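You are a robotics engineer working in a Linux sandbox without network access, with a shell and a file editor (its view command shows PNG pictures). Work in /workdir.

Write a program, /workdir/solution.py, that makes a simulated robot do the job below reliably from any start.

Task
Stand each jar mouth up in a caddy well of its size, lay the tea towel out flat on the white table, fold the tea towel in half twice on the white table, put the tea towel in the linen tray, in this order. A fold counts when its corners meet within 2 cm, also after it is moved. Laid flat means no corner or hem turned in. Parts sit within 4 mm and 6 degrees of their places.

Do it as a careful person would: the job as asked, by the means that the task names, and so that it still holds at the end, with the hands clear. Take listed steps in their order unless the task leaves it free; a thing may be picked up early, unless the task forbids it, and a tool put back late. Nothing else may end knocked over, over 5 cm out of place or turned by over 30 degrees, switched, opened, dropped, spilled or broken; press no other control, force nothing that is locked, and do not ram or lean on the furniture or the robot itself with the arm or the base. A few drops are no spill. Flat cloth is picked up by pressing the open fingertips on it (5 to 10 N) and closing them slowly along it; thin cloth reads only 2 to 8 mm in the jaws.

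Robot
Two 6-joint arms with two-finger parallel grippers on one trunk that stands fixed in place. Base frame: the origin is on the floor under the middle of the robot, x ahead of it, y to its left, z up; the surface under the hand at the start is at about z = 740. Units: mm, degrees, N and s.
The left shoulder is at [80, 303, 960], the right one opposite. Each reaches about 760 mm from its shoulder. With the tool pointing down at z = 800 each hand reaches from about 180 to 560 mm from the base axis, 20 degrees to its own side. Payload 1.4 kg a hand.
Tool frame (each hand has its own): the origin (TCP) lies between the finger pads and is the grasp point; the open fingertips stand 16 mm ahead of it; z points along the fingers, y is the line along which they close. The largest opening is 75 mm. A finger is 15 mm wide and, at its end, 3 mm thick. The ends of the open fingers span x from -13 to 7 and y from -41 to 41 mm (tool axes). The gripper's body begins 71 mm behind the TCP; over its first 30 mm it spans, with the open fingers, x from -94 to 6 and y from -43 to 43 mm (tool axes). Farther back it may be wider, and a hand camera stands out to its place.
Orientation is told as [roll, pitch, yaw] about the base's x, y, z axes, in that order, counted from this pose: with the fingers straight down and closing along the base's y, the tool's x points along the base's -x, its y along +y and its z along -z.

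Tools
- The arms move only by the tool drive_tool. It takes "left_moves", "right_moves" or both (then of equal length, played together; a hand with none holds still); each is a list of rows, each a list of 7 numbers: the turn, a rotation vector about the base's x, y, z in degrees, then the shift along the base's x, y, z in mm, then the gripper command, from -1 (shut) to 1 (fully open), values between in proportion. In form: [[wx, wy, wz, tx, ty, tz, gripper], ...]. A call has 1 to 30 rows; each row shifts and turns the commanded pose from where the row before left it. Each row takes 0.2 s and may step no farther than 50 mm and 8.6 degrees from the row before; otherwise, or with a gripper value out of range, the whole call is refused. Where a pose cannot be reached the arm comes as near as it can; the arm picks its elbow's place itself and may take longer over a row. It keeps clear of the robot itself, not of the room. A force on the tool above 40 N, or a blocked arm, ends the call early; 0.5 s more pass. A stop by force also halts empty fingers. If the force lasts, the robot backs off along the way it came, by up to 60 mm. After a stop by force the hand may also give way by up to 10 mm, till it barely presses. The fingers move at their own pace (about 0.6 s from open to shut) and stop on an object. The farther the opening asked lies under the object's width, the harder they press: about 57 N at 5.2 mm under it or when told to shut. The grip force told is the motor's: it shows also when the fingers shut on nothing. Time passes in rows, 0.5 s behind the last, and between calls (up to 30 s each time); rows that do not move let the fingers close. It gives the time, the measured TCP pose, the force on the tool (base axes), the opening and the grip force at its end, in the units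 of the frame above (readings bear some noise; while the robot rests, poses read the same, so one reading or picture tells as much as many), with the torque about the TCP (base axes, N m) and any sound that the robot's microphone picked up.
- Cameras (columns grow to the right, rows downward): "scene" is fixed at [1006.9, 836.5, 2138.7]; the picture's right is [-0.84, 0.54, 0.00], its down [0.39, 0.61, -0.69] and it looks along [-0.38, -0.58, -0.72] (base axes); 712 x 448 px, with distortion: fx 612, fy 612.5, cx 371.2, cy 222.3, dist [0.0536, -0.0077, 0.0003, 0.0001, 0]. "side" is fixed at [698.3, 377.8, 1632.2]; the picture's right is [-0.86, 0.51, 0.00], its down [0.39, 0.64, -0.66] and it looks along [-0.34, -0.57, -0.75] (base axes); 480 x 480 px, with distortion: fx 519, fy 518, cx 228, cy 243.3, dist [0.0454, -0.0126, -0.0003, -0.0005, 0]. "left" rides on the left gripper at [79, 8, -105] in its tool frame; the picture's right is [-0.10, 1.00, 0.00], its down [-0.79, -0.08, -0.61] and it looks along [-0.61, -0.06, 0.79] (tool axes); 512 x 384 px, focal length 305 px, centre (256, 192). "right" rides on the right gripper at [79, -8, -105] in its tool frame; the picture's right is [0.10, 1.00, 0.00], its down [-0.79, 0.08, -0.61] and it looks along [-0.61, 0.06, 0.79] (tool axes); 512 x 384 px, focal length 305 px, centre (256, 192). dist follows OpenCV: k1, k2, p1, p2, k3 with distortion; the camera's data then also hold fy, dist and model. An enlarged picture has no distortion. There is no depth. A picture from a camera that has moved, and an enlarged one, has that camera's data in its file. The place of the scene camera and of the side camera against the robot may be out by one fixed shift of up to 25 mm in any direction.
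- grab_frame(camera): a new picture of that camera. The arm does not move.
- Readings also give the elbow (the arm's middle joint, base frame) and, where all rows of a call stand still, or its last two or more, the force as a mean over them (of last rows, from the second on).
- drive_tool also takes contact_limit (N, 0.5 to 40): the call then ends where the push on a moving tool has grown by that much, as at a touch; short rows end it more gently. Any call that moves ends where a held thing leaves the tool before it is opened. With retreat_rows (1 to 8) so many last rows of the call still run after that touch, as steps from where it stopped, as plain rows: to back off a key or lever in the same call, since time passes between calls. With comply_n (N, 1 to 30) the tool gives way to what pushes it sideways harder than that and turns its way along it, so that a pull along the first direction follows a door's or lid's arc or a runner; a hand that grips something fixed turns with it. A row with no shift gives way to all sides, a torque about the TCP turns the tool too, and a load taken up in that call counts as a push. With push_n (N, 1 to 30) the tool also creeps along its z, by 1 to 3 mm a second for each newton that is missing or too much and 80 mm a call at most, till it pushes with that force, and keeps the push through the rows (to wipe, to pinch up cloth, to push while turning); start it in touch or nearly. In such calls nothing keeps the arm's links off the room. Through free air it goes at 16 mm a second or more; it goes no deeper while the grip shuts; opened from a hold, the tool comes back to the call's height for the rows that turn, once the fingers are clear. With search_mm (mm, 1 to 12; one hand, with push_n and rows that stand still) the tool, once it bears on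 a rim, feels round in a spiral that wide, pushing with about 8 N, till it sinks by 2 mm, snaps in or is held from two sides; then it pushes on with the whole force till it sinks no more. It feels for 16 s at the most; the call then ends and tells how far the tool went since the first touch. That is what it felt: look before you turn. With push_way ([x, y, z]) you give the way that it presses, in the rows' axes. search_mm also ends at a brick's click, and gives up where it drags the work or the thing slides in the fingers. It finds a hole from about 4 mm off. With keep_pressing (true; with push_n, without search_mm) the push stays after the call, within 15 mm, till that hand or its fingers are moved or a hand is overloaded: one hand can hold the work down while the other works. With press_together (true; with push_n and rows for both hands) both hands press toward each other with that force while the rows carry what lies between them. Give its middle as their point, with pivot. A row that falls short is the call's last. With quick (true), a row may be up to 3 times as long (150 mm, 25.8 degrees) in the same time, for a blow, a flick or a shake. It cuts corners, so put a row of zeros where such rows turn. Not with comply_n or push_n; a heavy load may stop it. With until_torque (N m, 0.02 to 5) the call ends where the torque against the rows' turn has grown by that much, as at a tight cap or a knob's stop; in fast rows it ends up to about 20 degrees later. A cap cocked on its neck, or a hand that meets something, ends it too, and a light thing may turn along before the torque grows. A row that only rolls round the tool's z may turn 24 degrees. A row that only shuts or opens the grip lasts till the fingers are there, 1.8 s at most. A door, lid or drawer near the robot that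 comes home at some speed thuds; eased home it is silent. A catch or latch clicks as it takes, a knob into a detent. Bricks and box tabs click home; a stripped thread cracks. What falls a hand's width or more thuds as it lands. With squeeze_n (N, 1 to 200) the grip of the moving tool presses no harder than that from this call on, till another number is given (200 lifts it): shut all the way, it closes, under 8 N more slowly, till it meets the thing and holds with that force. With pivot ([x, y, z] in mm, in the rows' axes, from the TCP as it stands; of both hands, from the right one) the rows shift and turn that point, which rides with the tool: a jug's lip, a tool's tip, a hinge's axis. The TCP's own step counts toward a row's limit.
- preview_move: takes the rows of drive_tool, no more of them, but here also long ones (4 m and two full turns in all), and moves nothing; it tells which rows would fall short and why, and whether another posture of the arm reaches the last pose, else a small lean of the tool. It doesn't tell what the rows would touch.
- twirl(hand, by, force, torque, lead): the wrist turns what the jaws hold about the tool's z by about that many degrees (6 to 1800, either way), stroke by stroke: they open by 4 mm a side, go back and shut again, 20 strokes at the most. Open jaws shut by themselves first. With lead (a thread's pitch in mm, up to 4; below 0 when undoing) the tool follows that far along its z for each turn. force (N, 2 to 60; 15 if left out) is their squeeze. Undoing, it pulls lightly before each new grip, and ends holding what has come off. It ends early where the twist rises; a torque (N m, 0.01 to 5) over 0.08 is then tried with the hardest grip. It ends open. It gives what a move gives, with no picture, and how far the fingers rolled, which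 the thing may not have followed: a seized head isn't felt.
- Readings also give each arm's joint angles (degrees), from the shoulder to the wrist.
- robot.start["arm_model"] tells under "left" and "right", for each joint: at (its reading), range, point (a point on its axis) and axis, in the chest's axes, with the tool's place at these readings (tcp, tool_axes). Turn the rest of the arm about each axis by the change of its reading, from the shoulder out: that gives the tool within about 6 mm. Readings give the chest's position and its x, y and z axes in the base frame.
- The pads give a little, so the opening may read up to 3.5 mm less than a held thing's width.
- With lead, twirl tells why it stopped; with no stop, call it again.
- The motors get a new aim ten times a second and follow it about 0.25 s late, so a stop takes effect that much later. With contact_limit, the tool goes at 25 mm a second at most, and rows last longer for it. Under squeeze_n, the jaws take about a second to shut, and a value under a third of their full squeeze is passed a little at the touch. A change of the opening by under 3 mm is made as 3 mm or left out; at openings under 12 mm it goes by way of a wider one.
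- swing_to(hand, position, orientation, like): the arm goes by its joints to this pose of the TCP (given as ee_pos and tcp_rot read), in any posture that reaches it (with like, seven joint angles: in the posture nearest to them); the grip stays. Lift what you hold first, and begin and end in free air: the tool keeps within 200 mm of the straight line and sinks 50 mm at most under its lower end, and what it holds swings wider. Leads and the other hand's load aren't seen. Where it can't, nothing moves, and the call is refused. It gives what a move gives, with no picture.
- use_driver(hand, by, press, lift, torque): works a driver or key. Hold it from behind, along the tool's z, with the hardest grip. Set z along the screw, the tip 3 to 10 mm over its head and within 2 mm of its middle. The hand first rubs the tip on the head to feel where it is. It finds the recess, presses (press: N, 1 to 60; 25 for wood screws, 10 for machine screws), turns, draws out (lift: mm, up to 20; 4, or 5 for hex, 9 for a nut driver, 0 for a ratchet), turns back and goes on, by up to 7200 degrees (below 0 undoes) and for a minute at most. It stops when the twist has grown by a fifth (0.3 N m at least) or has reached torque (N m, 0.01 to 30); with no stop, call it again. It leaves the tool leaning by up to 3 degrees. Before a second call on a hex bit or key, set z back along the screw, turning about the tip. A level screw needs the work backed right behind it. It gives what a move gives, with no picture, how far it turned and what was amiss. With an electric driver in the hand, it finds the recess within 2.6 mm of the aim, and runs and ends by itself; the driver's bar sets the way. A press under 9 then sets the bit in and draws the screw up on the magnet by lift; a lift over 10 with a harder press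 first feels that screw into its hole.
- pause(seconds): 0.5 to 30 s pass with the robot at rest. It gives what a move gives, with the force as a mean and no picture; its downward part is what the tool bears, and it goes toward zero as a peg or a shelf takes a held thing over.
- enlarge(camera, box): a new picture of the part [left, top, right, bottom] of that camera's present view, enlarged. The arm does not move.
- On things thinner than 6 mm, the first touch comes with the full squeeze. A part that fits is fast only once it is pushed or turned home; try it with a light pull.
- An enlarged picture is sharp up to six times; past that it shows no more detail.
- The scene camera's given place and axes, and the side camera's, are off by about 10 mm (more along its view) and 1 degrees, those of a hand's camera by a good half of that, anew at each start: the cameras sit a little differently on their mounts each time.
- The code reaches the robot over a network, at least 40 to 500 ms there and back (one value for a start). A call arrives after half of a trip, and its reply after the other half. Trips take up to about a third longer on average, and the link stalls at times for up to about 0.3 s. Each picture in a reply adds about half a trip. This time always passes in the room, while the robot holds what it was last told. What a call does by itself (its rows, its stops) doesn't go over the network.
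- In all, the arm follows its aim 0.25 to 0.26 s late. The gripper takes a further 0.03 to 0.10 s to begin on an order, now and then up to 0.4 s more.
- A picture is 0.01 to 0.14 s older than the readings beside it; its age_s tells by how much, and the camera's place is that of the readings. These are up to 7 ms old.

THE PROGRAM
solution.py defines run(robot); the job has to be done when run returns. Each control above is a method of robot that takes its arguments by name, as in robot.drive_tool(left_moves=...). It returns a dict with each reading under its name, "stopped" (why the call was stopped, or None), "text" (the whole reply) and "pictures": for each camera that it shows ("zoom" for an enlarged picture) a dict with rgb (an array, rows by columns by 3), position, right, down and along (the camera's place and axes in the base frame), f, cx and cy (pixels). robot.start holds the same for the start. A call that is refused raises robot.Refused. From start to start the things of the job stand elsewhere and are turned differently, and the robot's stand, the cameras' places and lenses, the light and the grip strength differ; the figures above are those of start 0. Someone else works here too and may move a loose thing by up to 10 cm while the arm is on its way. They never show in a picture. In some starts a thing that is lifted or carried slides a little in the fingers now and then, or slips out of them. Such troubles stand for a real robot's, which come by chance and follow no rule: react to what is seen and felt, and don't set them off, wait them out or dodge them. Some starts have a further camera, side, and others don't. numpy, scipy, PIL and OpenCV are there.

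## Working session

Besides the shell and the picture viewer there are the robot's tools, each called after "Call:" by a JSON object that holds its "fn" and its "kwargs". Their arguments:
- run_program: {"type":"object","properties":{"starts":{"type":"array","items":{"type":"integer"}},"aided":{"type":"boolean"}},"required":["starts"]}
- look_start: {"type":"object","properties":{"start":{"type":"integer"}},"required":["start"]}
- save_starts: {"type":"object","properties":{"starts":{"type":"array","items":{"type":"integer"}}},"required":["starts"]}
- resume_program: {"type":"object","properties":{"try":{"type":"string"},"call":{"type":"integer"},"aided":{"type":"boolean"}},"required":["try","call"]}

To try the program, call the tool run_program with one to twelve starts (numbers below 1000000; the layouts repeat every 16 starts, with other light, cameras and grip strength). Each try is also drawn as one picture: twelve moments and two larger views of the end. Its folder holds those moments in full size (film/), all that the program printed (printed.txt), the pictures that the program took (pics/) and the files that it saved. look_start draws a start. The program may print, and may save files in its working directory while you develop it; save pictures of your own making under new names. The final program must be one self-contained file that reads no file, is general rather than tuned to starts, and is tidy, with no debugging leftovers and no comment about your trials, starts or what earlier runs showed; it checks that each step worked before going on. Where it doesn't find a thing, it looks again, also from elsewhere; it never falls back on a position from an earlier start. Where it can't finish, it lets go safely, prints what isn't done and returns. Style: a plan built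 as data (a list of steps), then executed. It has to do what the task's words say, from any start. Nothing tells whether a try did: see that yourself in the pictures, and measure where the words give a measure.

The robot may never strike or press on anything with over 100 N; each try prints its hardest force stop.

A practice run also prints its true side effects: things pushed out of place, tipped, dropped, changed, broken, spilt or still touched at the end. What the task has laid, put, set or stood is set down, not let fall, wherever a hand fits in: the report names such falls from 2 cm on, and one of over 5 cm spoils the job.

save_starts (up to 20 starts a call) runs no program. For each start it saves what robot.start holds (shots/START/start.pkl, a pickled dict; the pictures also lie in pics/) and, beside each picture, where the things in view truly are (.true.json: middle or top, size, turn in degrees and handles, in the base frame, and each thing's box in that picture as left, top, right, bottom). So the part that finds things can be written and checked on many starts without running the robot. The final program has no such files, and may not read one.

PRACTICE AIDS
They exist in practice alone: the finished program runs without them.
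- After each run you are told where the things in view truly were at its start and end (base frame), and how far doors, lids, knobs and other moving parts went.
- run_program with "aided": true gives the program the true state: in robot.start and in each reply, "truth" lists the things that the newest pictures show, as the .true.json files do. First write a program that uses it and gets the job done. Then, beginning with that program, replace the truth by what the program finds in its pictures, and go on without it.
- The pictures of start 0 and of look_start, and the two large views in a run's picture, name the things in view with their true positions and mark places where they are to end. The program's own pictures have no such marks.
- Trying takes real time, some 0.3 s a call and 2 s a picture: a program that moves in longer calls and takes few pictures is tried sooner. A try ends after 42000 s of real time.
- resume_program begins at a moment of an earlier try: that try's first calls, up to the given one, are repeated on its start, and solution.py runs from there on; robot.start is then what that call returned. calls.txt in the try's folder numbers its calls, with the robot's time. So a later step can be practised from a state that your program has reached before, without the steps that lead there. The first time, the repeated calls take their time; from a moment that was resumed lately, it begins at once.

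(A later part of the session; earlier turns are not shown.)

```bash
cd /workdir; cat /tmp/l_111_start14[679].txt /tmp/l_111_start15[012].txt | grep -v "HAUL\|STEP fold" | sed 's/(local.*//' | cut -c1-150; echo; grep -E "HAUL|TROUBLE|stretch|carry|pinch|done|refitted|see_towel|STEP" runs/111_start148/out.txt | sed -e 's/^\[\([0-9]*\) \([0-9]*s\)[^]]*\]/\1 \2/' | cut -c1-200 | awk '$2+0>600 && $2+0<960'
```

```text
897s done [[621, -96, 2], [612, -105, 1], [307, -96, 1], [320, -102, 19]] [12, 23, 301, 305, 314, 293]  
977s done [[614, -101, 2], [609, -107, 1], [305, -89, 1], [312, -97, 9]] [8, 14, 302, 305, 309, 297] [(r, 1.8, 54), (l, 64.0, 0)] 
1029s done [[445, -123, 1], [382, -54, 1], [405, -11, 7], [448, -79, 21]] [94, 82, 48, 49, 120, 73]  
1040s STEP FAILED the corners of the folded tea towel do not meet
1819s done [[297, -113, 11], [286, -95, 8], [599, -108, 2], [610, -96, 1]] [21, 16, 313, 314, 302, 324]  
1904s done [[322, -116, 13], [293, -99, 9], [596, -110, 1], [590, -104, 3]] [34, 9, 268, 304, 274, 297] [(r, 1.8, 54), (l, 64.0, 0)] 
1946s done [[471, -102, 20], [420, -52, 6], [435, -115, 1], [451, -108, 2]] [73, 17, 28, 66, 43, 65]  
1966s ledges 26@12 3@12 n1 at [ 431. -120.] top [33. 11.] true c2[5, 4] c3[21, 10] c1[-4, 69] c0[42, 14]
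997s done [[642, -94, 2], [636, -103, 1], [326, -85, 1], [334, -85, 2]] [11, 8, 308, 310, 316, 302]  
1094s done [[624, -99, 2], [618, -107, 1], [331, -89, 16], [332, -99, 5]] [9, 15, 292, 289, 294, 286] [(r, 2.2, 54), (l, 64.4, 0)] 
1149s done [[454, -147, 2], [457, -149, 4], [481, -127, 15], [490, -122, 11]] [5, 11, 44, 34, 35, 43]  
1176s ledges 41@12 14@24 n2 at [ 454. -151.] top [45. 10.] true c0[2, 4] c1[4, 0] c3[44, 14] c2[34, 13]
1200s VARIANT {follow: 0.0, fence: 0, width: 41, layers: 4} opening 44->20 miss 0.5 moved 5.8 dz -1.1 z 743.3 cant 4.7 out [-0.86, -0.51]
1202s done [[451, -146, 1], [454, -148, 2], [475, -132, 9], [475, -129, 10]] [4, 3, 30, 27, 28, 29]  
1228s ledges 25@12 10@12 n1 at [ 449. -146.] top [27.  7.] true c0[3, 0] c1[5, -3] c2[29, 5] c3[30, 8]
1246s VARIANT {follow: 0.0, fence: 0, width: 25, layers: 4} opening 44->18 miss 1.9 moved -0.4 dz 1.1 z 743.2 cant 4.9 out [-0.9, -0.44]
1248s done [[449, -145, 1], [452, -150, 3], [469, -137, 18], [468, -131, 17]] [6, 6, 28, 26, 27, 28]  
1268s ledges 20@12 10@12 n3 at [ 449. -148.] top [23. 10.] true c0[1, 3] c1[2, -3] c3[23, 10] c2[22, 4]
1295s VARIANT {follow: 0.5, fence: 1, width: 20, layers: 4} opening 50->20 miss 3.0 moved -2.9 dz 0.8 z 742.0 cant 6.5 out [-0.92, -0.39]
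1297s done [[438, -152, 1], [440, -158, 6], [456, -147, 12], [462, -141, 11]] [8, 8, 29, 21, 23, 28]  
1336s ledges 28@12 11@28 n1 at [ 438. -160.] top [30.  7.] true c0[2, 8] c1[2, 2] c3[29, 10] c2[22, 7]
1336s STEP FAILED the corners of the folded tea towel do not meet
1955s done [[627, 81, 5], [629, 83, 6], [321, 78, 1], [317, 73, 1]] [4, 7, 310, 308, 305, 313]  
2052s done [[621, 85, 6], [608, 90, 5], [321, 57, 6], [315, 71, 11]] [14, 16, 307, 289, 302, 294] [(l, 1.9, 54), (r, 64.4, 0)] 
2101s done [[448, 62, 1], [493, 148, 9], [490, 115, 5], [417, 43, 19]] [97, 104, 41, 33, 67, 130]  
2122s ledges 12@12 31@12 n1 at [492. 147.] top [11. 31.] true c2[9, 31] c1[1, -1]
1420s done [[626, -82, 1], [630, -79, 1], [339, -46, 13], [330, -62, 12]] [5, 18, 296, 293, 289, 300]  
1516s done [[621, -78, 1], [623, -74, 2], [342, -44, 16], [360, -41, 16]] [5, 18, 264, 283, 281, 265] [(l, 1.9, 56), (r, 64.5, 0)] 
1560s done [[406, 37, 1], [463, 81, 5], [469, 50, 7], [445, 30, 14]] [73, 32, 42, 31, 65, 54]  
1568s STEP FAILED the corners of the folded tea towel do not meet
1553s done [[620, -115, 1], [617, -116, 2], [309, -121, 3], [306, -117, 2]] [3, 6, 314, 308, 311, 311]  
1643s done [[615, -115, 1], [611, -117, 2], [322, -142, 6], [315, -135, 6]] [5, 10, 301, 289, 295, 296] [(r, 2.4, 60), (l, 64.5, 0)] 
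1689s done [[448, -147, 2], [453, -143, 2], [546, -116, 11], [516, -118, 16]] [6, 30, 75, 97, 103, 69]  
1710s ledges 10@12 2@12 n1 at [ 444. -152.] top [9. 3.] true c0[6, 3] c1[12, 5]
1732s VARIANT {follow: 0.0, fence: 1, width: 10, layers: 4} opening 37->19 miss 0.4 moved 8.2 dz -1.7 z 740.8 cant 9.8 out [-0.94, -0.34]
1734s done [[445, -148, 2], [451, -144, 1], [543, -117, 12], [514, -120, 16]] [7, 30, 75, 96, 103, 68]  
1769s ledges 12@20 7@20 n1 at [ 446. -153.] top [9. 5.] true c1[9, 7] c0[2, 5]
1798s VARIANT {follow: 0.0, fence: 1, width: 12, layers: 4} opening 39->20 miss 0.5 moved 9.0 dz -2.2 z 741.2 cant 9.4 out [-0.94, -0.35]
1801s done [[441, -149, 1], [448, -145, 1], [540, -121, 12], [510, -122, 16]] [8, 30, 75, 95, 103, 67]  
1817s ledges 10@12 5@16 n1 at [ 438. -144.] top [8. 4.] true c0[1, -6] c1[9, -5]
1817s STEP FAILED the corners of the folded tea towel do not meet
1276s done [[654, 77, 1], [649, 79, 2], [353, 78, 17], [348, 60, 14]] [5, 19, 306, 296, 302, 301]  
1362s done [[647, 80, 1], [641, 81, 3], [382, 86, 7], [347, 73, 11]] [7, 37, 300, 259, 265, 294] [(l, 2.1, 52), (r, 63.7, 0)] 
1428s done [[453, 129, 15], [459, 122, 10], [519, 116, 9], [476, 103, 14]] [10, 45, 34, 61, 67, 26]  
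1448s ledges 58@12 38@12 n1 at [457. 127.] top [50. 37.] true c2[63, 1] c1[2, 4] c3[23, 20] c0[-4, -2]
1461s VARIANT {follow: 0.5, fence: 0, width: 58, layers: 4} opening 44->21 miss 0.5 moved 8.2 dz -0.7 z 740.1 cant 5.0 out [-0.89, 0.46]
1464s done [[454, 129, 12], [458, 124, 8], [510, 120, 10], [477, 104, 14]] [8, 37, 34, 51, 56, 28]  
1486s ledges 48@12 39@16 n2 at [446. 125.] top [47. 34.] true c1[12, -1] c2[63, -5] c0[8, -5] c3[34, 17]
1507s VARIANT {follow: 0.0, fence: 0, width: 48, layers: 4} opening 44->19 miss 0.8 moved 6.0 dz -1.3 z 739.1 cant 4.7 out [-0.92, 0.39]
1509s done [[452, 129, 15], [457, 123, 9], [500, 124, 14], [474, 104, 13]] [10, 33, 33, 43, 48, 25]  
1526s ledges 38@12 37@20 n2 at [445. 129.] top [37. 32.] true c1[13, 4] c3[32, 20] c2[56, -3] c0[7, -1]
1544s VARIANT {follow: 0.0, fence: 0, width: 38, layers: 4} opening 44->20 miss 2.1 moved 6.1 dz -1.0 z 738.8 cant 4.4 out [-0.93, 0.37]
1546s done [[447, 128, 16], [451, 127, 8], [483, 128, 14], [467, 107, 10]] [9, 27, 29, 33, 36, 25]  
1569s ledges 29@20 0@12 n1 at [445. 127.] top [37. -6.] true c1[6, -1] c3[25, 15] c2[37, -8] c0[2, -1]
1587s VARIANT {follow: 0.0, fence: 0, width: 29, layers: 4} opening 44->19 miss 0.8 moved 4.5 dz -0.9 z 738.7 cant 4.3 out [-0.95, 0.33]
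1590s done [[446, 132, 9], [450, 128, 7], [470, 129, 19], [456, 107, 13]] [6, 27, 27, 23, 26, 22]  
1607s ledges 21@12 39@20 n1 at [438. 126.] top [16. 31.] true c1[13, -3] c0[8, -7] c3[20, 17] c2[32, -7]
1624s VARIANT {follow: 0.5, fence: 0, width: 39, layers: 4} opening 44->20 miss 0.4 moved 9.5 dz -1.0 z 739.8 cant 4.8 out [0.22, 0.98]
1626s done [[444, 134, 8], [447, 128, 6], [473, 136, 11], [456, 110, 13]] [7, 32, 27, 28, 29, 21]  
1644s ledges 27@24 0@12 n2 at [441. 129.] top [ 30. -12.] true c1[7, 0] c0[2, -5] c2[30, -15] c3[19, 15]
1644s STEP FAILED the corners of the folded tea towel do not meet
1315s done [[368, 18, 5], [379, 23, 1], [681, 39, 1], [666, 16, 1]] [12, 28, 298, 303, 314, 288]  
1404s done [[372, 26, 24], [377, 32, 12], [653, 43, 2], [653, 18, 1]] [14, 25, 283, 276, 283, 276] [(l, 2.3, 53), (r, 63.6, 0)] 
1457s done [[468, 141, 7], [483, 100, 6], [460, 109, 1], [440, 105, 11]] [44, 23, 46, 25, 34, 44]  
1476s ledges 29@20 41@32 n25 at [445. 142.] top [36. 39.] true c2[22, 29] c1[46, 34] c0[23, -4] c3[2, 37]
1476s STEP FAILED the corners of the folded tea towel do not meet

275 602s refitted -36
275 602s refitted -37
275 602s stretch ('span 270', 'top 359', 'planned 270', [('l', 0.0, 42), ('r', 2.9, 8)])
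278 613s carry ([[-2, 1, 1], [-4, -6, -7]], [('l', 0.0, 42), ('r', 2.9, 9)], [[284, -140, 44], [530, -192, 1], [708, -101, 23], [511, -155, 1]], [255, 206, 231, 201, 426, 42])
280 616s done [[274, -154, 19], [529, -192, 1], [709, -100, 22], [510, -155, 1]] [259, 208, 237, 203, 439, 42]  
286 626s see_towel ('t286', 'area 0.38 seen 1.00 rag 107', 'sides', array([395., 190., 395., 190.]), 'true', [259, 208, 237, 203, 439, 42], array([19.,  1., 22.,  1.]), 'err', array([ 11., 152.,  15.,
286 626s HAUL Spreading TOP_LAYER c9.8 gap27 turn-83 r [ 669 -128]>[ 674 -189] l [ 313 -145]>[598 236]
335 756s pinch ([[9, -3, 6], [2, -6, 20]], [('r', 10.8, 55), ('l', 2.2, 55)], [[301, -150, 22], [532, -196, 2], [745, -64, 25], [510, -153, 1]], [236, 253, 209, 252, 452, 48])
341 773s refitted -14
341 773s refitted -7
341 773s stretch ('span 417', 'top 303', 'planned 433', [('r', 10.4, 55), ('l', 2.2, 55)])
344 784s carry ([[-26, -2, -10], [1, -9, -1]], [('r', 2.2, 55), ('l', 2.2, 55)], [[586, 231, 26], [531, -118, 2], [705, -146, 3], [452, 82, 14]], [354, 341, 201, 177, 396, 215])
346 789s done [[583, 258, 3], [534, -110, 2], [706, -146, 1], [448, 89, 14]] [371, 350, 216, 176, 423, 217]  
352 798s see_towel ('t352', 'area 0.43 seen 1.00 rag 113', 'sides', array([430., 212., 430., 212.]), 'true', [371, 350, 216, 176, 423, 217], array([ 3.,  2.,  1., 14.]), 'err', array([ 49., 101.,  22.
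352 798s HAUL Spreading CORNER c6.8 gap39 turn-38 l [470  62]>[285 173] r [553 -42]>[ 285 -174]
377 868s pinch ([[7, -11, 9], [4, 2, 24]], [('l', 1.8, 16), ('r', 2.5, 8)], [[589, 257, 1], [533, -59, 32], [690, -157, 6], [464, 79, 16]], [322, 326, 218, 186, 426, 155])
385 890s refitted -133
385 890s refitted -119
385 890s stretch ('span 348', 'top 262', 'planned 348', [('l', 1.4, 14), ('r', 2.2, 7)])
389 903s carry TROUBLE a move fell short: right hand out of reach, approached as far as the arm can
389 903s haul TROUBLE a move fell short: right hand out of reach, approached as far as the arm can
395 910s STEP FAILED a move fell short: right hand out of reach, approached as far as the arm can
399 914s STEP lay the tea towel out flat
413 946s see_towel TROUBLE a move fell short: right hand out of reach, approached as far as the arm can
413 946s STEP FAILED a move fell short: right hand out of reach, approached as far as the arm can
415 950s STEP lay the tea towel out flat
```

```bash
cd /workdir; for d in runs/111_start* runs/110_start*; do f=$d/out.txt; awk -v D=$d '/STEP fold the tea towel in half$/{on=1;print "==",D; print last} /see_towel/{last=$0} /STEP (DONE|FAILED)|HAUL Haul/{if(on&&/HAUL/)print; on=0} on&&/better_places|HAUL|see_towel/{print}' $f | sed -e 's/^\[[^]]*\]//' -e "s/'true'.*//" -e 's/array//g' -e 's/np.float64//g' | cut -c1-150; done | head -150
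```

```text
== runs/111_start145
 see_towel ('t525', 'area 1.00 seen 1.00 rag 11', 'sides', ([312., 392., 313., 383.]), 
 better_places [(5, ([524.,  -4.]), 100), (5, ([523.,  76.]), -100)]
 HAUL Slide RESTING_TOUCH c3.8 gap149 turn-85 l [315 206]>[689 138] r [ 567 -138]>[ 359 -147]
 see_towel ('t550', 'area 0.84 seen 1.00 rag 36', 'sides', ([316., 389., 236., 341.]), 
== runs/111_start145
 see_towel ('t726', 'area 0.99 seen 1.00 rag 14', 'sides', ([391., 309., 390., 305.]), 
 better_places [(4, ([523.,  76.]), 80), (4, ([524.,  16.]), 80)]
== runs/111_start146
 see_towel ('t298', 'area 1.00 seen 1.00 rag 12', 'sides', ([394., 310., 380., 312.]), 
 HAUL Haul MIDDLE c1.0 gap52 turn4 r [ 491 -117]>[ 553 -139] l [511 156]>[553 156]
== runs/111_start146
 see_towel ('t534', 'area 1.00 seen 1.00 rag 14', 'sides', ([311., 393., 313., 382.]), 
 better_places [(4, ([473.,   8.]), 100), (4, ([472.,  68.]), 90)]
 HAUL Slide RESTING_TOUCH c2.9 gap89 turn-78 l [326 218]>[638 151] r [ 528 -157]>[ 307 -134]
 see_towel ('t561', 'area 0.99 seen 1.00 rag 12', 'sides', ([301., 392., 307., 395.]), 
 HAUL Haul MIDDLE c1.0 gap45 turn-3 r [ 475 -136]>[ 553 -138] l [461 131]>[553 154]
== runs/111_start147
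 see_towel ('t309', 'area 1.01 seen 1.00 rag 8', 'sides', ([318., 392., 307., 386.]), 
 HAUL Haul MIDDLE c1.3 gap60 turn-0 r [ 501 -149]>[ 566 -149] l [501 127]>[566 142]
== runs/111_start147
 see_towel ('t597', 'area 1.00 seen 1.00 rag 11', 'sides', ([392., 312., 386., 310.]), 
 better_places [(4, ([524.,  78.]), 80), (5, ([525.,  18.]), 80)]
 HAUL Slide RESTING_TOUCH c4.2 gap77 turn81 l [608 234]>[359 160] r [ 384 -130]>[ 691 -124]
 see_towel ('t623', 'area 1.00 seen 1.00 rag 9', 'sides', ([395., 311., 386., 306.]), 
 HAUL Haul MIDDLE c1.3 gap55 turn5 r [ 492 -122]>[ 566 -152] l [514 149]>[566 145]
== runs/111_start149
 see_towel ('t318', 'area 0.96 seen 1.00 rag 15', 'sides', ([300., 376., 307., 386.]), 
 better_places [(4, ([478., -76.]), 100), (4, ([ 475., -136.]), 100)]
 HAUL Slide RESTING_TOUCH c3.9 gap122 turn-79 l [365 149]>[640  62] r [ 568 -215]>[ 315 -214]
 see_towel ('t343', 'area 0.93 seen 1.00 rag 13', 'sides', ([287., 374., 303., 387.]), 
== runs/111_start149
 see_towel ('t442', 'area 0.97 seen 1.00 rag 8', 'sides', ([386., 306., 376., 307.]), 
 HAUL Haul MIDDLE c2.7 gap21 turn3 r [ 475 -117]>[ 558 -162] l [491 152]>[558 130]
== runs/111_start150
 see_towel ('t415', 'area 0.99 seen 1.00 rag 7', 'sides', ([386., 308., 391., 308.]), 
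 better_places [(4, ([474.,  27.]), -100), (4, ([496., -32.]), -100)]
 HAUL Slide RESTING_TOUCH c3.2 gap111 turn83 l [557 171]>[329 108] r [ 324 -184]>[ 661 -173]
 see_towel ('t441', 'area 0.93 seen 1.00 rag 19', 'sides', ([366., 288., 386., 302.]), 
== runs/111_start150
 see_towel ('t491', 'area 1.00 seen 1.00 rag 9', 'sides', ([389., 313., 384., 310.]), 
 HAUL Haul MIDDLE c1.0 gap50 turn-0 r [ 412 -131]>[ 553 -142] l [411 143]>[553 156]
== runs/111_start151
 see_towel ('t402', 'area 1.00 seen 1.00 rag 11', 'sides', ([397., 315., 381., 309.]), 
 better_places [(4, ([490., 106.]), 70), (4, ([492.,  46.]), 80)]
 HAUL Slide RESTING_TOUCH c3.3 gap186 turn69 l [578 198]>[351 275] r [ 365 -172]>[628 -63]
 see_towel ('t428', 'area 1.00 seen 1.00 rag 13', 'sides', ([393., 311., 384., 309.]), 
 HAUL Haul MIDDLE c1.0 gap55 turn12 r [449 -23]>[ 553 -143] l [509 243]>[553 153]
== runs/111_start152
 see_towel ('t387', 'area 0.98 seen 1.00 rag 10', 'sides', ([378., 314., 399., 296.]), 
 better_places [(3, ([488.,  67.]), -100), (3, ([490.,   7.]), -100)]
 HAUL Slide RESTING_TOUCH c3.1 gap97 turn74 l [524 185]>[324 146] r [ 350 -199]>[ 656 -132]
 see_towel ('t412', 'area 0.97 seen 1.00 rag 10', 'sides', ([379., 300., 395., 302.]), 
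 HAUL Haul MIDDLE c1.0 gap89 turn2 r [ 470 -116]>[ 547 -137] l [482 148]>[547 149]
== runs/111_start153
 see_towel ('t409', 'area 1.00 seen 1.00 rag 11', 'sides', ([312., 391., 313., 387.]), 
 better_places [(3, ([440.,   1.]), -80), (4, ([441.,  61.]), -90)]
 HAUL Slide RESTING_TOUCH c2.5 gap132 turn-76 l [322 190]>[605 143] r [ 517 -190]>[ 273 -142]
 see_towel ('t433', 'area 0.96 seen 1.00 rag 10', 'sides', ([299., 382., 306., 384.]), 
 HAUL Haul MIDDLE c1.1 gap49 turn-2 r [ 438 -137]>[ 557 -146] l [430 128]>[557 146]
== runs/111_start154
 see_towel ('t546', 'area 0.98 seen 1.00 rag 11', 'sides', ([298., 384., 311., 390.]), 
 better_places [(1, ([475.,   6.]), -90), (1, ([472.,  66.]), -90)]
 HAUL Slide RESTING_TOUCH c3.1 gap96 turn-11 l [567 165]>[656 179] r [ 256 -120]>[288 -47]
 see_towel ('t570', 'area 0.96 seen 1.00 rag 5', 'sides', ([378., 303., 388., 302.]), 
 HAUL Haul MIDDLE c1.0 gap49 turn8 r [448 -70]>[ 551 -138] l [483 193]>[551 150]
== runs/111_start156
 see_towel ('t256', 'area 0.98 seen 1.00 rag 11', 'sides', ([383., 312., 391., 303.]), 
 HAUL Haul MIDDLE c1.0 gap55 turn0 r [ 409 -147]>[ 553 -135] l [410 123]>[553 161]
== runs/111_start159
 see_towel ('t544', 'area 0.97 seen 1.00 rag 9', 'sides', ([302., 392., 309., 373.]), 
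 better_places [(4, ([394., -93.]), 110), (4, ([393., -33.]), 100)]
 HAUL Slide RESTING_TOUCH c2.7 gap111 turn-72 l [241 151]>[530  72] r [ 464 -202]>[ 257 -258]
 see_towel ('t570', 'area 0.84 seen 1.00 rag 25', 'sides', ([318., 383., 233., 360.]), 
== runs/110_start129
 see_towel ('t385', 'area 0.99 seen 1.00 rag 10', 'sides', ([305., 392., 307., 385.]), 
 better_places [(5, ([523.,  76.]), 80), (5, ([524.,  -4.]), -80)]
 HAUL Slide RESTING_TOUCH c4.0 gap123 turn88 l [550 210]>[357 215] r [ 289 -123]>[689 -63]
 see_towel ('t411', 'area 0.97 seen 1.00 rag 8', 'sides', ([384., 308., 387., 300.]), 
 HAUL Haul MIDDLE c1.4 gap53 turn1 r [512 -51]>[ 562 -151] l [517 216]>[562 142]
== runs/110_start130
 see_towel ('t278', 'area 0.98 seen 1.00 rag 11', 'sides', ([387., 304., 386., 309.]), 
 HAUL Haul MIDDLE c1.0 gap50 turn4 r [ 482 -114]>[ 551 -136] l [502 155]>[551 154]
== runs/110_start132
 see_towel ('t378', 'area 1.00 seen 1.00 rag 15', 'sides', ([307., 381., 316., 396.]), 
 better_places [(1, ([500.,  -2.]), -90), (2, ([501., -62.]), -90)]
 HAUL Slide RESTING_TOUCH c3.4 gap119 turn-8 l [281 121]>[336  82] r [ 636 -116]>[ 664 -207]
 see_towel ('t402', 'area 0.99 seen 1.00 rag 14', 'sides', ([393., 314., 382., 306.]), 
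 HAUL Haul MIDDLE c1.5 gap58 turn3 r [ 481 -190]>[ 560 -152] l [497  83]>[560 147]
== runs/110_start132
 see_towel ('t832', 'area 0.99 seen 1.00 rag 14', 'sides', ([307., 390., 310., 384.]), 
 HAUL Haul MIDDLE c1.5 gap53 turn-2 r [ 464 -129]>[ 559 -150] l [452 143]>[559 145]
== runs/110_start133
 see_towel ('t304', 'area 1.00 seen 1.00 rag 12', 'sides', ([388., 317., 388., 304.]), 
 better_places [(2, ([478., -33.]), 90), (1, ([476., -93.]), 90)]
 HAUL Slide RESTING_TOUCH c3.0 gap80 turn14 l [272 128]>[287  18] r [ 573 -172]>[ 663 -204]
 see_towel ('t328', 'area 1.00 seen 1.00 rag 10', 'sides', ([302., 389., 315., 397.]), 
 HAUL Haul MIDDLE c1.4 gap57 turn-7 r [ 483 -219]>[ 556 -183] l [449  51]>[556 117]
== runs/110_start134
 see_towel ('t273', 'area 0.98 seen 1.00 rag 12', 'sides', ([388., 299., 379., 317.]), 
 HAUL Haul MIDDLE c1.0 gap55 turn2 r [ 486 -115]>[ 552 -133] l [494 156]>[552 151]
== runs/110_start134
 see_towel ('t662', 'area 1.02 seen 1.00 rag 9', 'sides', ([394., 313., 391., 315.]), 
 better_places [(4, ([493.,  10.]), 80), (4, ([475., -51.]), 90)]
 HAUL Slide RESTING_TOUCH c3.4 gap119 turn76 l [568 208]>[325 153] r [ 374 -178]>[ 660 -134]
 see_towel ('t687', 'area 1.00 seen 1.00 rag 10', 'sides', ([389., 303., 390., 314.]), 
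 HAUL Haul MIDDLE c1.0 gap55 turn3 r [ 478 -120]>[ 552 -135] l [490 151]>[552 153]
== runs/110_start135
 see_towel ('t268', 'area 1.00 seen 1.00 rag 12', 'sides', ([387., 315., 392., 306.]), 
 HAUL Haul MIDDLE c1.0 gap56 turn0 r [ 421 -123]>[ 552 -143] l [421 150]>[552 157]
== runs/110_start136
 see_towel ('t307', 'area 1.01 seen 1.00 rag 13', 'sides', ([317., 392., 310., 384.]), 
 HAUL Haul MIDDLE c1.1 gap51 turn-4 r [ 501 -143]>[ 550 -144] l [483 133]>[550 151]
== runs/110_start136
 see_towel ('t540', 'area 1.00 seen 1.00 rag 8', 'sides', ([390., 312., 385., 313.]), 
 HAUL Haul MIDDLE c1.0 gap99 turn2 r [ 485 -121]>[ 550 -145] l [497 154]>[550 152]
== runs/110_start137
 see_towel ('t231', 'area 0.99 seen 1.00 rag 10', 'sides', ([307., 383., 316., 381.]), 
 better_places [(4, ([442.,  77.]), -110), (4, ([441.,  17.]), -100)]
 HAUL Slide RESTING_TOUCH c2.9 gap104 turn77 l [508 161]>[306 245] r [ 246 -169]>[577 -91]
 see_towel ('t256', 'area 0.95 seen 1.00 rag 8', 'sides', ([383., 293., 387., 300.]), 
== runs/110_start137
 see_towel ('t299', 'area 0.99 seen 1.00 rag 13', 'sides', ([388., 306., 385., 312.]), 
 HAUL Haul MIDDLE c1.2 gap57 turn4 r [ 479 -121]>[ 559 -149] l [497 150]>[559 142]
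== runs/110_start137
 see_towel ('t765', 'area 0.95 seen 1.00 rag 15', 'sides', ([300., 383., 313., 371.]), 
 HAUL Haul MIDDLE c1.1 gap55 turn-5 r [ 415 -141]>[ 558 -153] l [389 128]>[558 145]
== runs/110_start138
 see_towel ('t404', 'area 0.98 seen 1.00 rag 8', 'sides', ([385., 313., 387., 296.]), 
 HAUL Haul MIDDLE c1.0 gap51 turn1 r [ 428 -121]>[ 552 -140] l [431 146]>[552 158]
== runs/110_start142
 see_towel ('t320', 'area 1.00 seen 1.00 rag 12', 'sides', ([316., 393., 312., 380.]), 
 better_places [(4, ([462.,  10.]), 100), (4, ([461.,  70.]), 90)]
 HAUL Slide RESTING_TOUCH c2.8 gap90 turn-86 l [330 192]>[648 182] r [ 523 -189]>[273 -43]
 see_towel ('t346', 'area 0.93 seen 1.00 rag 14', 'sides', ([381., 304., 381., 283.]), 
== runs/110_start142
 see_towel ('t411', 'area 0.97 seen 1.00 rag 12', 'sides', ([376., 314., 387., 301.]), 
 HAUL Haul MIDDLE c1.1 gap50 turn2 r [ 405 -140]>[ 557 -139] l [412 130]>[557 160]
== runs/110_start142
 see_towel ('t741', 'area 0.98 seen 1.00 rag 20', 'sides', ([313., 379., 306., 388.]), 
 HAUL Haul MIDDLE c1.1 gap52 turn-1 r [ 482 -131]>[ 558 -136] l [475 142]>[558 156]
== runs/110_start143
 see_towel ('t383', 'area 1.01 seen 1.00 rag 17', 'sides', ([313., 389., 311., 394.]), 
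 better_places [(3, ([389., -97.]), 110), (3, ([389., -37.]), 100)]
 HAUL Slide RESTING_TOUCH c2.4 gap113 turn-67 l [342 149]>[529  72] r [ 540 -232]>[ 248 -267]
 see_towel ('t407', 'area 0.99 seen 1.00 rag 9', 'sides', ([308., 395., 300., 391.]), 
 HAUL Haul MIDDLE c1.5 gap48 turn-14 r [ 423 -232]>[ 549 -160] l [358  26]>[549 125]
```

```bash
cd /workdir; sed -n '383,402p' runs/111_start148/calls.txt | cut -c1-330; ls runs/111_start148 | head -40; cat src/50_station.py; sed -n 1,125p src/10_arm.py
```

```text
383 885.6 s drive_tool
384 887.7 s drive_tool
385 889.9 s drive_tool
386 897.9 s drive_tool
387 901.4 s drive_tool
388 902.2 s swing_to
389 902.9 s swing_to
390 904.1 s drive_tool
391 906.5 s drive_tool
392 907.8 s drive_tool
393 908.5 s drive_tool
394 909.3 s swing_to
395 910.1 s swing_to
396 911.2 s drive_tool
397 912.0 s drive_tool
398 912.8 s swing_to
399 913.5 s swing_to
400 919.4 s drive_tool
401 919.5 s grab_frame
402 925.9 s drive_tool
calls.txt
film
film.png
log.pk
out.txt
pics
printed.txt
solution.py
step0.pk
step1.pk
t181.pk
t181.png
t208.pk
t208.png
t235.pk
t235.png
t259.pk
t259.png
t286.pk
t286.png
t352.pk
t352.png
# -------------------------------------------------------------------------- getting about, looking

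FOLDED = np.array([0, -35, 115, 75, 0, 0]) * DEG


class Station:
    """The robot at its table: safe travel, pictures and the calibration."""

    def __init__(self, robot):
        self.rig, self.random = Rig(robot), np.random.default_rng(0)
        self.arms = self.rig.arms
        hands = {arm.name: arm for arm in self.arms}
        self.cameras = {name: Camera(name, picture, hands.get(name))
                        for name, picture in robot.start["pictures"].items()}
        self.forget()

    def forget(self):
        """Drops all that has been learnt of the room and the cameras."""
        self.room = Room()
        self.fixed = [camera for camera in self.cameras.values() if not camera.arm]
        self.calibration = Calibration(self.arms, self.cameras.values())

    def clearance(self, arm, joints, opening=FULL_OPENING, ignore=()):
        """Distance from an arm to the room and to the other arm as it stands."""
        other = self.rig.other(arm)
        return np.minimum(self.room.clearance(arm, joints, opening, ignore),
                          gap_between(arm, joints, other, other.joints, (opening, other.width)) - 5)

    def route(self, arm, goal, ignore=()):
        """A joint path to the goal that keeps clear, by way of raised postures if need be."""
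        start, opening = arm.joints, max(arm.opening, arm.width)
        ends = self.clearance(arm, np.array([start, goal]), opening, ignore)

        def detours(q):
            position, tool = arm.forward(q)
            poses = [position + 50 * UP, position + 110 * UP, position - 70 * tool[:, 2] + 40 * UP]
            postures = [q] + [arm.inverse(p, tool) for p in poses]
            postures += [q + np.array([swivel * arm.side, -lift, 0, 0, 0, 0]) * DEG
                         for swivel, lift in ((0, 15), (0, 30), (10, 3), (25, 0), (25, 20), (-25, 10))]
            postures += [np.append(q[0] + swivel * arm.side * DEG, FOLDED[1:]) for swivel in (0, 35)]
            return [p for p in postures if p is q or arm.slack(p) > 0]

        def length(vias):
            return abs(np.diff([start, *vias, goal], axis=0)).max(axis=1).sum()

        narrow = None
        for vias in sorted(itertools.product(detours(start), detours(goal)), key=length):
            legs = zip((start, *vias), (*vias, goal))
            path = np.vstack([np.linspace(a, b, int(abs(b - a).max() / (2.5 * DEG)) + 2) for a, b in legs])
            way = np.concatenate([[0], np.cumsum(norm(np.diff(arm.forward(path)[0], axis=0)))])
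            needed = np.minimum(22, np.minimum(ends[0] + 0.1 * way, ends[1] + 0.1 * (way[-1] - way)) - 3)
            gaps = self.clearance(arm, path, opening, ignore)
            if (gaps > needed).all():
                return path
            if narrow is None and (gaps > np.minimum(needed - 3, 10)).all():
                narrow = path
        if narrow is None:
            raise Trouble(f"the {arm.name} arm has no clear way")
        return narrow

    def travel(self, arm, goal, ignore=(), speed=1.0, rest=1):
        if abs(goal - arm.joints).max() > 1.5 * DEG:
            self.rig.follow({arm: self.route(arm, goal, ignore)}, speed, rest=rest)

    def visit(self, arm, postures):
        """Travels to the first of some postures to which there is a clear way; returns its number."""
        for number, posture in enumerate(postures[:6]):
            try:
                path = self.route(arm, posture)
            except Trouble:
                continue
            if abs(posture - arm.joints).max() > 1.5 * DEG:
                self.rig.follow({arm: path}, rest=2)
            return number
        raise Trouble(f"the {arm.name} arm has no clear way")

    def park(self, *arms, showing=np.zeros((0, 3))):
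        """Folds arms away, each where it hides least of some points from the fixed cameras."""
        waiting = list(arms or self.arms)
        for number, arm in enumerate(waiting):
            postures = FOLDED + np.outer([55, 90, 125, 20], [arm.side * DEG, 0, 0, 0, 0, 0])
            centres, radii = arm.balls(postures, arm.width)
            cost = 0.03 * abs(postures - arm.joints).max(axis=1) + [0, 0.03, 0.06, 0.06]
            for camera in self.fixed if len(showing) else ():
                eye = camera.pose()[0]
                beside = norm(np.cross(centres[:, :, None] - eye, unit(showing - eye)))
                cost += (beside < radii[:, None] + 15).any(axis=1).mean(axis=1)
            try:
                self.visit(arm, postures[np.argsort(cost + 9 * (self.clearance(arm, postures) < 25))])
            except Trouble:
                if number:
                    raise
                waiting += [self.rig.other(arm), arm]

    def let_go(self, *arms):
        """Opens hands and lifts those that are low off whatever is under them."""
        for arm in arms or self.arms:
            if arm.opening < FULL_OPENING:
                self.rig.set_jaws({arm: min(max(arm.width + 18, 45), FULL_OPENING)})
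            position, tool = arm.pose
            path = arm.inverse(np.linspace(position, at_height(position, SAFE_HEIGHT + 45), 12), tool)
            path = path[np.minimum.accumulate(arm.slack(path)) > min(arm.slack(arm.joints), 0) - 2 * DEG]
            if position[2] < SAFE_HEIGHT + 35:
                self.rig.follow({arm: path}, speed=0.4)
            arm.opening = FULL_OPENING

    def look(self, camera, around=None):
        """A new view; with points `around`, enlarged to what holds them, or None if they are out of sight."""
        if around is not None:
            pixels = camera.pixels(around, camera.pose())
            low, high = (np.clip(edge, 0, camera.size).astype(int) for edge in (pixels.min(0), pixels.max(0)))
            if (high - low).min() < 12:
                return None
            if (camera.size / (high - low)).min() > 1.3:
                reply = self.rig.call("enlarge", camera=camera.name, box=[*low.tolist(), *high.tolist()])
                return View(camera, reply["pictures"]["zoom"], self.arms)
        return View(camera, self.rig.call("grab_frame", camera=camera.name)["pictures"][camera.name], self.arms)

    def watch(self, around):
        """Views of some points from the fixed cameras."""
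        return [view for view in (self.look(camera, around) for camera in self.fixed) if view]

    def viewpoints(self, arm, points, weights=1.0, margin=15):
        """Clear postures that show much of some points, and how steeply they show each (0: not at all)."""
        camera = self.cameras[arm.name]
        joints = self.random.uniform([-1.1, -0.9, 0.7, 0, -0.6, -1.75], [1.1, 1.2, 2.6, 1.45, 0.6, 1.75], (12000, 6))
        joints[:, 0] += bearing(points.mean(axis=0) - arm.base)
        joints = joints[arm.slack(joints) > 0]
        eyes, axes = arm.camera(joints)
        seen = camera.clear_of_fingers(points, (eyes, axes), margin)
        best = np.argsort(-(seen * weights).sum(axis=1), kind="stable")[:500]
        best = best[self.clearance(arm, joints[best]) > 28]
        sight = unit(eyes[best, None] - points)
        steepness = seen[best] * sight[..., 2]
        for z in (TRUNK_BOTTOM, TRUNK_TOP):
            crossing = points + sight * (z - points[:, 2:]) / np.maximum(sight[..., 2:], 1e-3)
            steepness *= (abs(crossing[..., :2] - TRUNK_MIDDLE) > TRUNK_HALF).any(axis=-1) | (eyes[best, 2:] < z)
        return joints[best], steepness

    def overlook(self, arms, points, enlarged=False):
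        """Views, one for each arm listed, that together show as much of some points as can be."""
        views, times_seen = [], np.zeros(len(points))
        for arm in arms:
            weights = 1 / (1 + 3 * times_seen) ** 2
            joints, steepness = self.viewpoints(arm, points, weights)
            if not steepness.any():
                continue
            gain = np.sqrt(steepness) @ weights * (1 - 0.03 * abs(joints - arm.joints).max(axis=1))
            order = np.argsort(-gain)
            times_seen += steepness[order[self.visit(arm, joints[order])]]
            views.append(self.look(self.cameras[arm.name], surroundings(points, 30) if enlarged else None))
        return [view for view in views if view]


def surroundings(points, margin, rise=0.0):
    """The corners of boxes around points, for choosing what to enlarge."""
    steps = np.array(list(itertools.product((-margin, margin), (-margin, margin), (0, rise))))
    return (np.reshape(points, (-1, 1, 3)) + steps).reshape(-1, 3)


# --------------------------------------------------------------------------------------------- arm

SHOULDER_OUT, UPPER_ARM, FOREARM, WRIST_LINK = 20.0, 264.0, 252.25, 74.0
FOREARM_BEND = 13.76 * DEG
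WRIST_TO_TCP = np.array([44.0, 0.0, 166.4])
JOINT_LOW = np.array([-146, -86, 24, -87, -87, -117]) * DEG
JOINT_HIGH = np.array([146, 116, 172, 87, 87, 117]) * DEG
JOINT_RESERVE = np.array([6, 5, 7, 3, 5, 3]) * DEG
LEAST_WRIST_OUT = 80.0
STIFFNESS = np.array([80.0, 80.0, 80.0, 10.0, 10.0, 10.0])  # N m per radian of lag
FRICTION_LAG = np.array([0.35, 0.75, 0.5, 0.8, 0.8, 0.85]) * DEG
FRICTION_PER_LOAD = np.array([0, 0.05, 0.08, 0, 0, 0]) * DEG
GEAR_PLAY = np.array([0.19, 0.04, 0.05, 0.08, 0.06, 0.05]) * DEG
SAG_PER_LOAD = np.array([0, 0.05, 0.05, 0.45, 0.45, 0]) * DEG
FULL_OPENING = 75.0
FINGERTIP = np.array([0.0, 0.0, 16.0])
CAMERA_MOUNT = {
    "left": (np.array([79.3, 7.9, -104.7]), from_rotvec(np.array([-28.45, -31.37, 91.73]) * DEG)),
    "right": (np.array([79.3, -7.9, -104.7]), from_rotvec(np.array([-30.55, -27.72, 81.1]) * DEG)),
}

# Balls (x, y, z, radius; tool axes) that cover the hand. A finger's y counts from its pad.
FINGER_BALLS = np.array([
    [-1, 1.5, 13, 3], [4, 2, 6, 3], [-11, 2, 5, 3], [2, 4, -12, 5], [-20, 4, -13, 5],
    [-1, 8, -34, 8], [-36, 8, -33, 8], [-6, 12, -58, 13], [-42, 12, -57, 13], [-80, 12, -61, 13]])
HAND_BALLS = np.array([
    [-20, -22, -85, 28], [-20, 22, -85, 28], [-68, -22, -85, 28], [-68, 22, -85, 28],
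    [-50, 0, -122, 42], [-44, 0, -166, 36], [-44, 0, -205, 38],
    [88, 0, -117, 27], [52, 0, -126, 12], [18, 0, -136, 12]])
LIMB_RADII = np.array([46, 46, 46, 46, 46, 46, 46, 66, 52, 50, 46])
LIMB_SWAY = 8.0
FINGER_COUNT = 2 * len(FINGER_BALLS)
HAND_COUNT = FINGER_COUNT + len(HAND_BALLS)

TRUNK_MIDDLE, TRUNK_HALF = np.array([57.0, 0.0]), np.array([123.0, 463.0])
TRUNK_BOTTOM, TRUNK_TOP = 838.0, 892.0
MAST_PLACE, MAST_RADIUS = np.array([-40.0, 0.0]), 35.0


class Arm:
    """Kinematics of one arm, with what has been learnt of its joints and its camera.

    Joint angles are the true ones unless a name says `read`. The motors' readings differ from
    them by fixed offsets, by sag under gravity and by gear play.
    """

    def __init__(self, name, reading):
        self.name = name
        self.side = 1 if name == "left" else -1
        self.base = np.array([60.0, 300.0 * self.side, 960.0])
        self.offset = np.zeros(6)
        self.mount_error = np.zeros(6)
        self.sense = np.zeros(6)
        self.friction = np.ones(6)
        self.take(reading)
        self.aim = self.read.copy()
        self.opening = self.width

    def take(self, reading):
        position = np.array(reading[self.name + "_ee_pos"], float)
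        turn = Rotation.from_euler("xyz", reading[self.name + "_tcp_rot"], degrees=True)
        self.read = self.inverse(position, turn.as_matrix() @ attitude(0, 0))
        self.angles = list(reading[self.name + "_joint angles"])
        self.width = reading[self.name + "_width"]
        self.grip_force = reading[self.name + "_grip_force"]
        self.force = np.array(reading[self.name + "_ft_force"], float)

    @property
    def joints(self):
        return self.to_true(self.read, self.sense)

    @property
    def pose(self):
        return self.forward(self.joints)

    @property
    def tip(self):
        return self.tip_at(self.joints)

    def tip_at(self, q):
        position, tool = self.forward(q)
        return position + tool @ FINGERTIP

    def to_true(self, read, sense):
        return read + self.offset + SAG_PER_LOAD * self.gravity_load(read) - GEAR_PLAY * sense

    def to_read(self, joints, sense):
        return joints - self.offset - SAG_PER_LOAD * self.gravity_load(joints) + GEAR_PLAY * sense

    def dead_band(self, joints):
        """How far each joint trails its command while it moves."""
        return self.friction * (FRICTION_LAG + FRICTION_PER_LOAD * abs(self.gravity_load(joints)))

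    def chain(self, q):
        """A point on each joint's axis, those axes, and the tool's pose."""
        q = np.moveaxis(np.asarray(q, float), -1, 0)
        swivel = turn_about(2, q[0])
        out, across = swivel[..., 0], swivel[..., 1]

        def link(length, pitch):
            return length * (np.sin(pitch)[..., None] * out + np.cos(pitch)[..., None] * UP)

        shoulder = self.base + SHOULDER_OUT * out
        elbow = shoulder + link(UPPER_ARM, q[1])
        wrist = elbow + link(FOREARM, q[1] + q[2] - FOREARM_BEND)
        pitched = swivel @ turn_about(1, q[1] + q[2] + q[3])
        hub = wrist + WRIST_LINK * pitched[..., 2]
        tool = pitched @ turn_about(0, q[4]) @ turn_about(2, q[5])
        points = np.stack([self.base + 0 * out, shoulder, elbow, wrist, hub, hub], axis=-2)
        axes = np.stack([swivel[..., 2], across, across, across, pitched[..., 0], tool[..., 2]], -2)
        return points, axes, hub + tool @ WRIST_TO_TCP, tool

    def forward(self, q):
        return self.chain(q)[2:]

    def inverse(self, position, tool):
        """Joint angles for tool poses; the elbow comes out straight where they are too far."""
        hub = position - tool @ WRIST_TO_TCP - self.base
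        swivel = bearing(hub)
        local = turn_about(2, -swivel) @ tool
        pitch = np.arctan2(local[..., 0, 2], local[..., 2, 2]) % (2 * np.pi)
        out = norm(hub[..., :2]) - SHOULDER_OUT - WRIST_LINK * np.sin(pitch)
        up = hub[..., 2] - WRIST_LINK * np.cos(pitch)
        cosine = (out ** 2 + up ** 2 - UPPER_ARM ** 2 - FOREARM ** 2) / (2 * UPPER_ARM * FOREARM)
        bend = np.arccos(np.clip(cosine, -1, 1))
```

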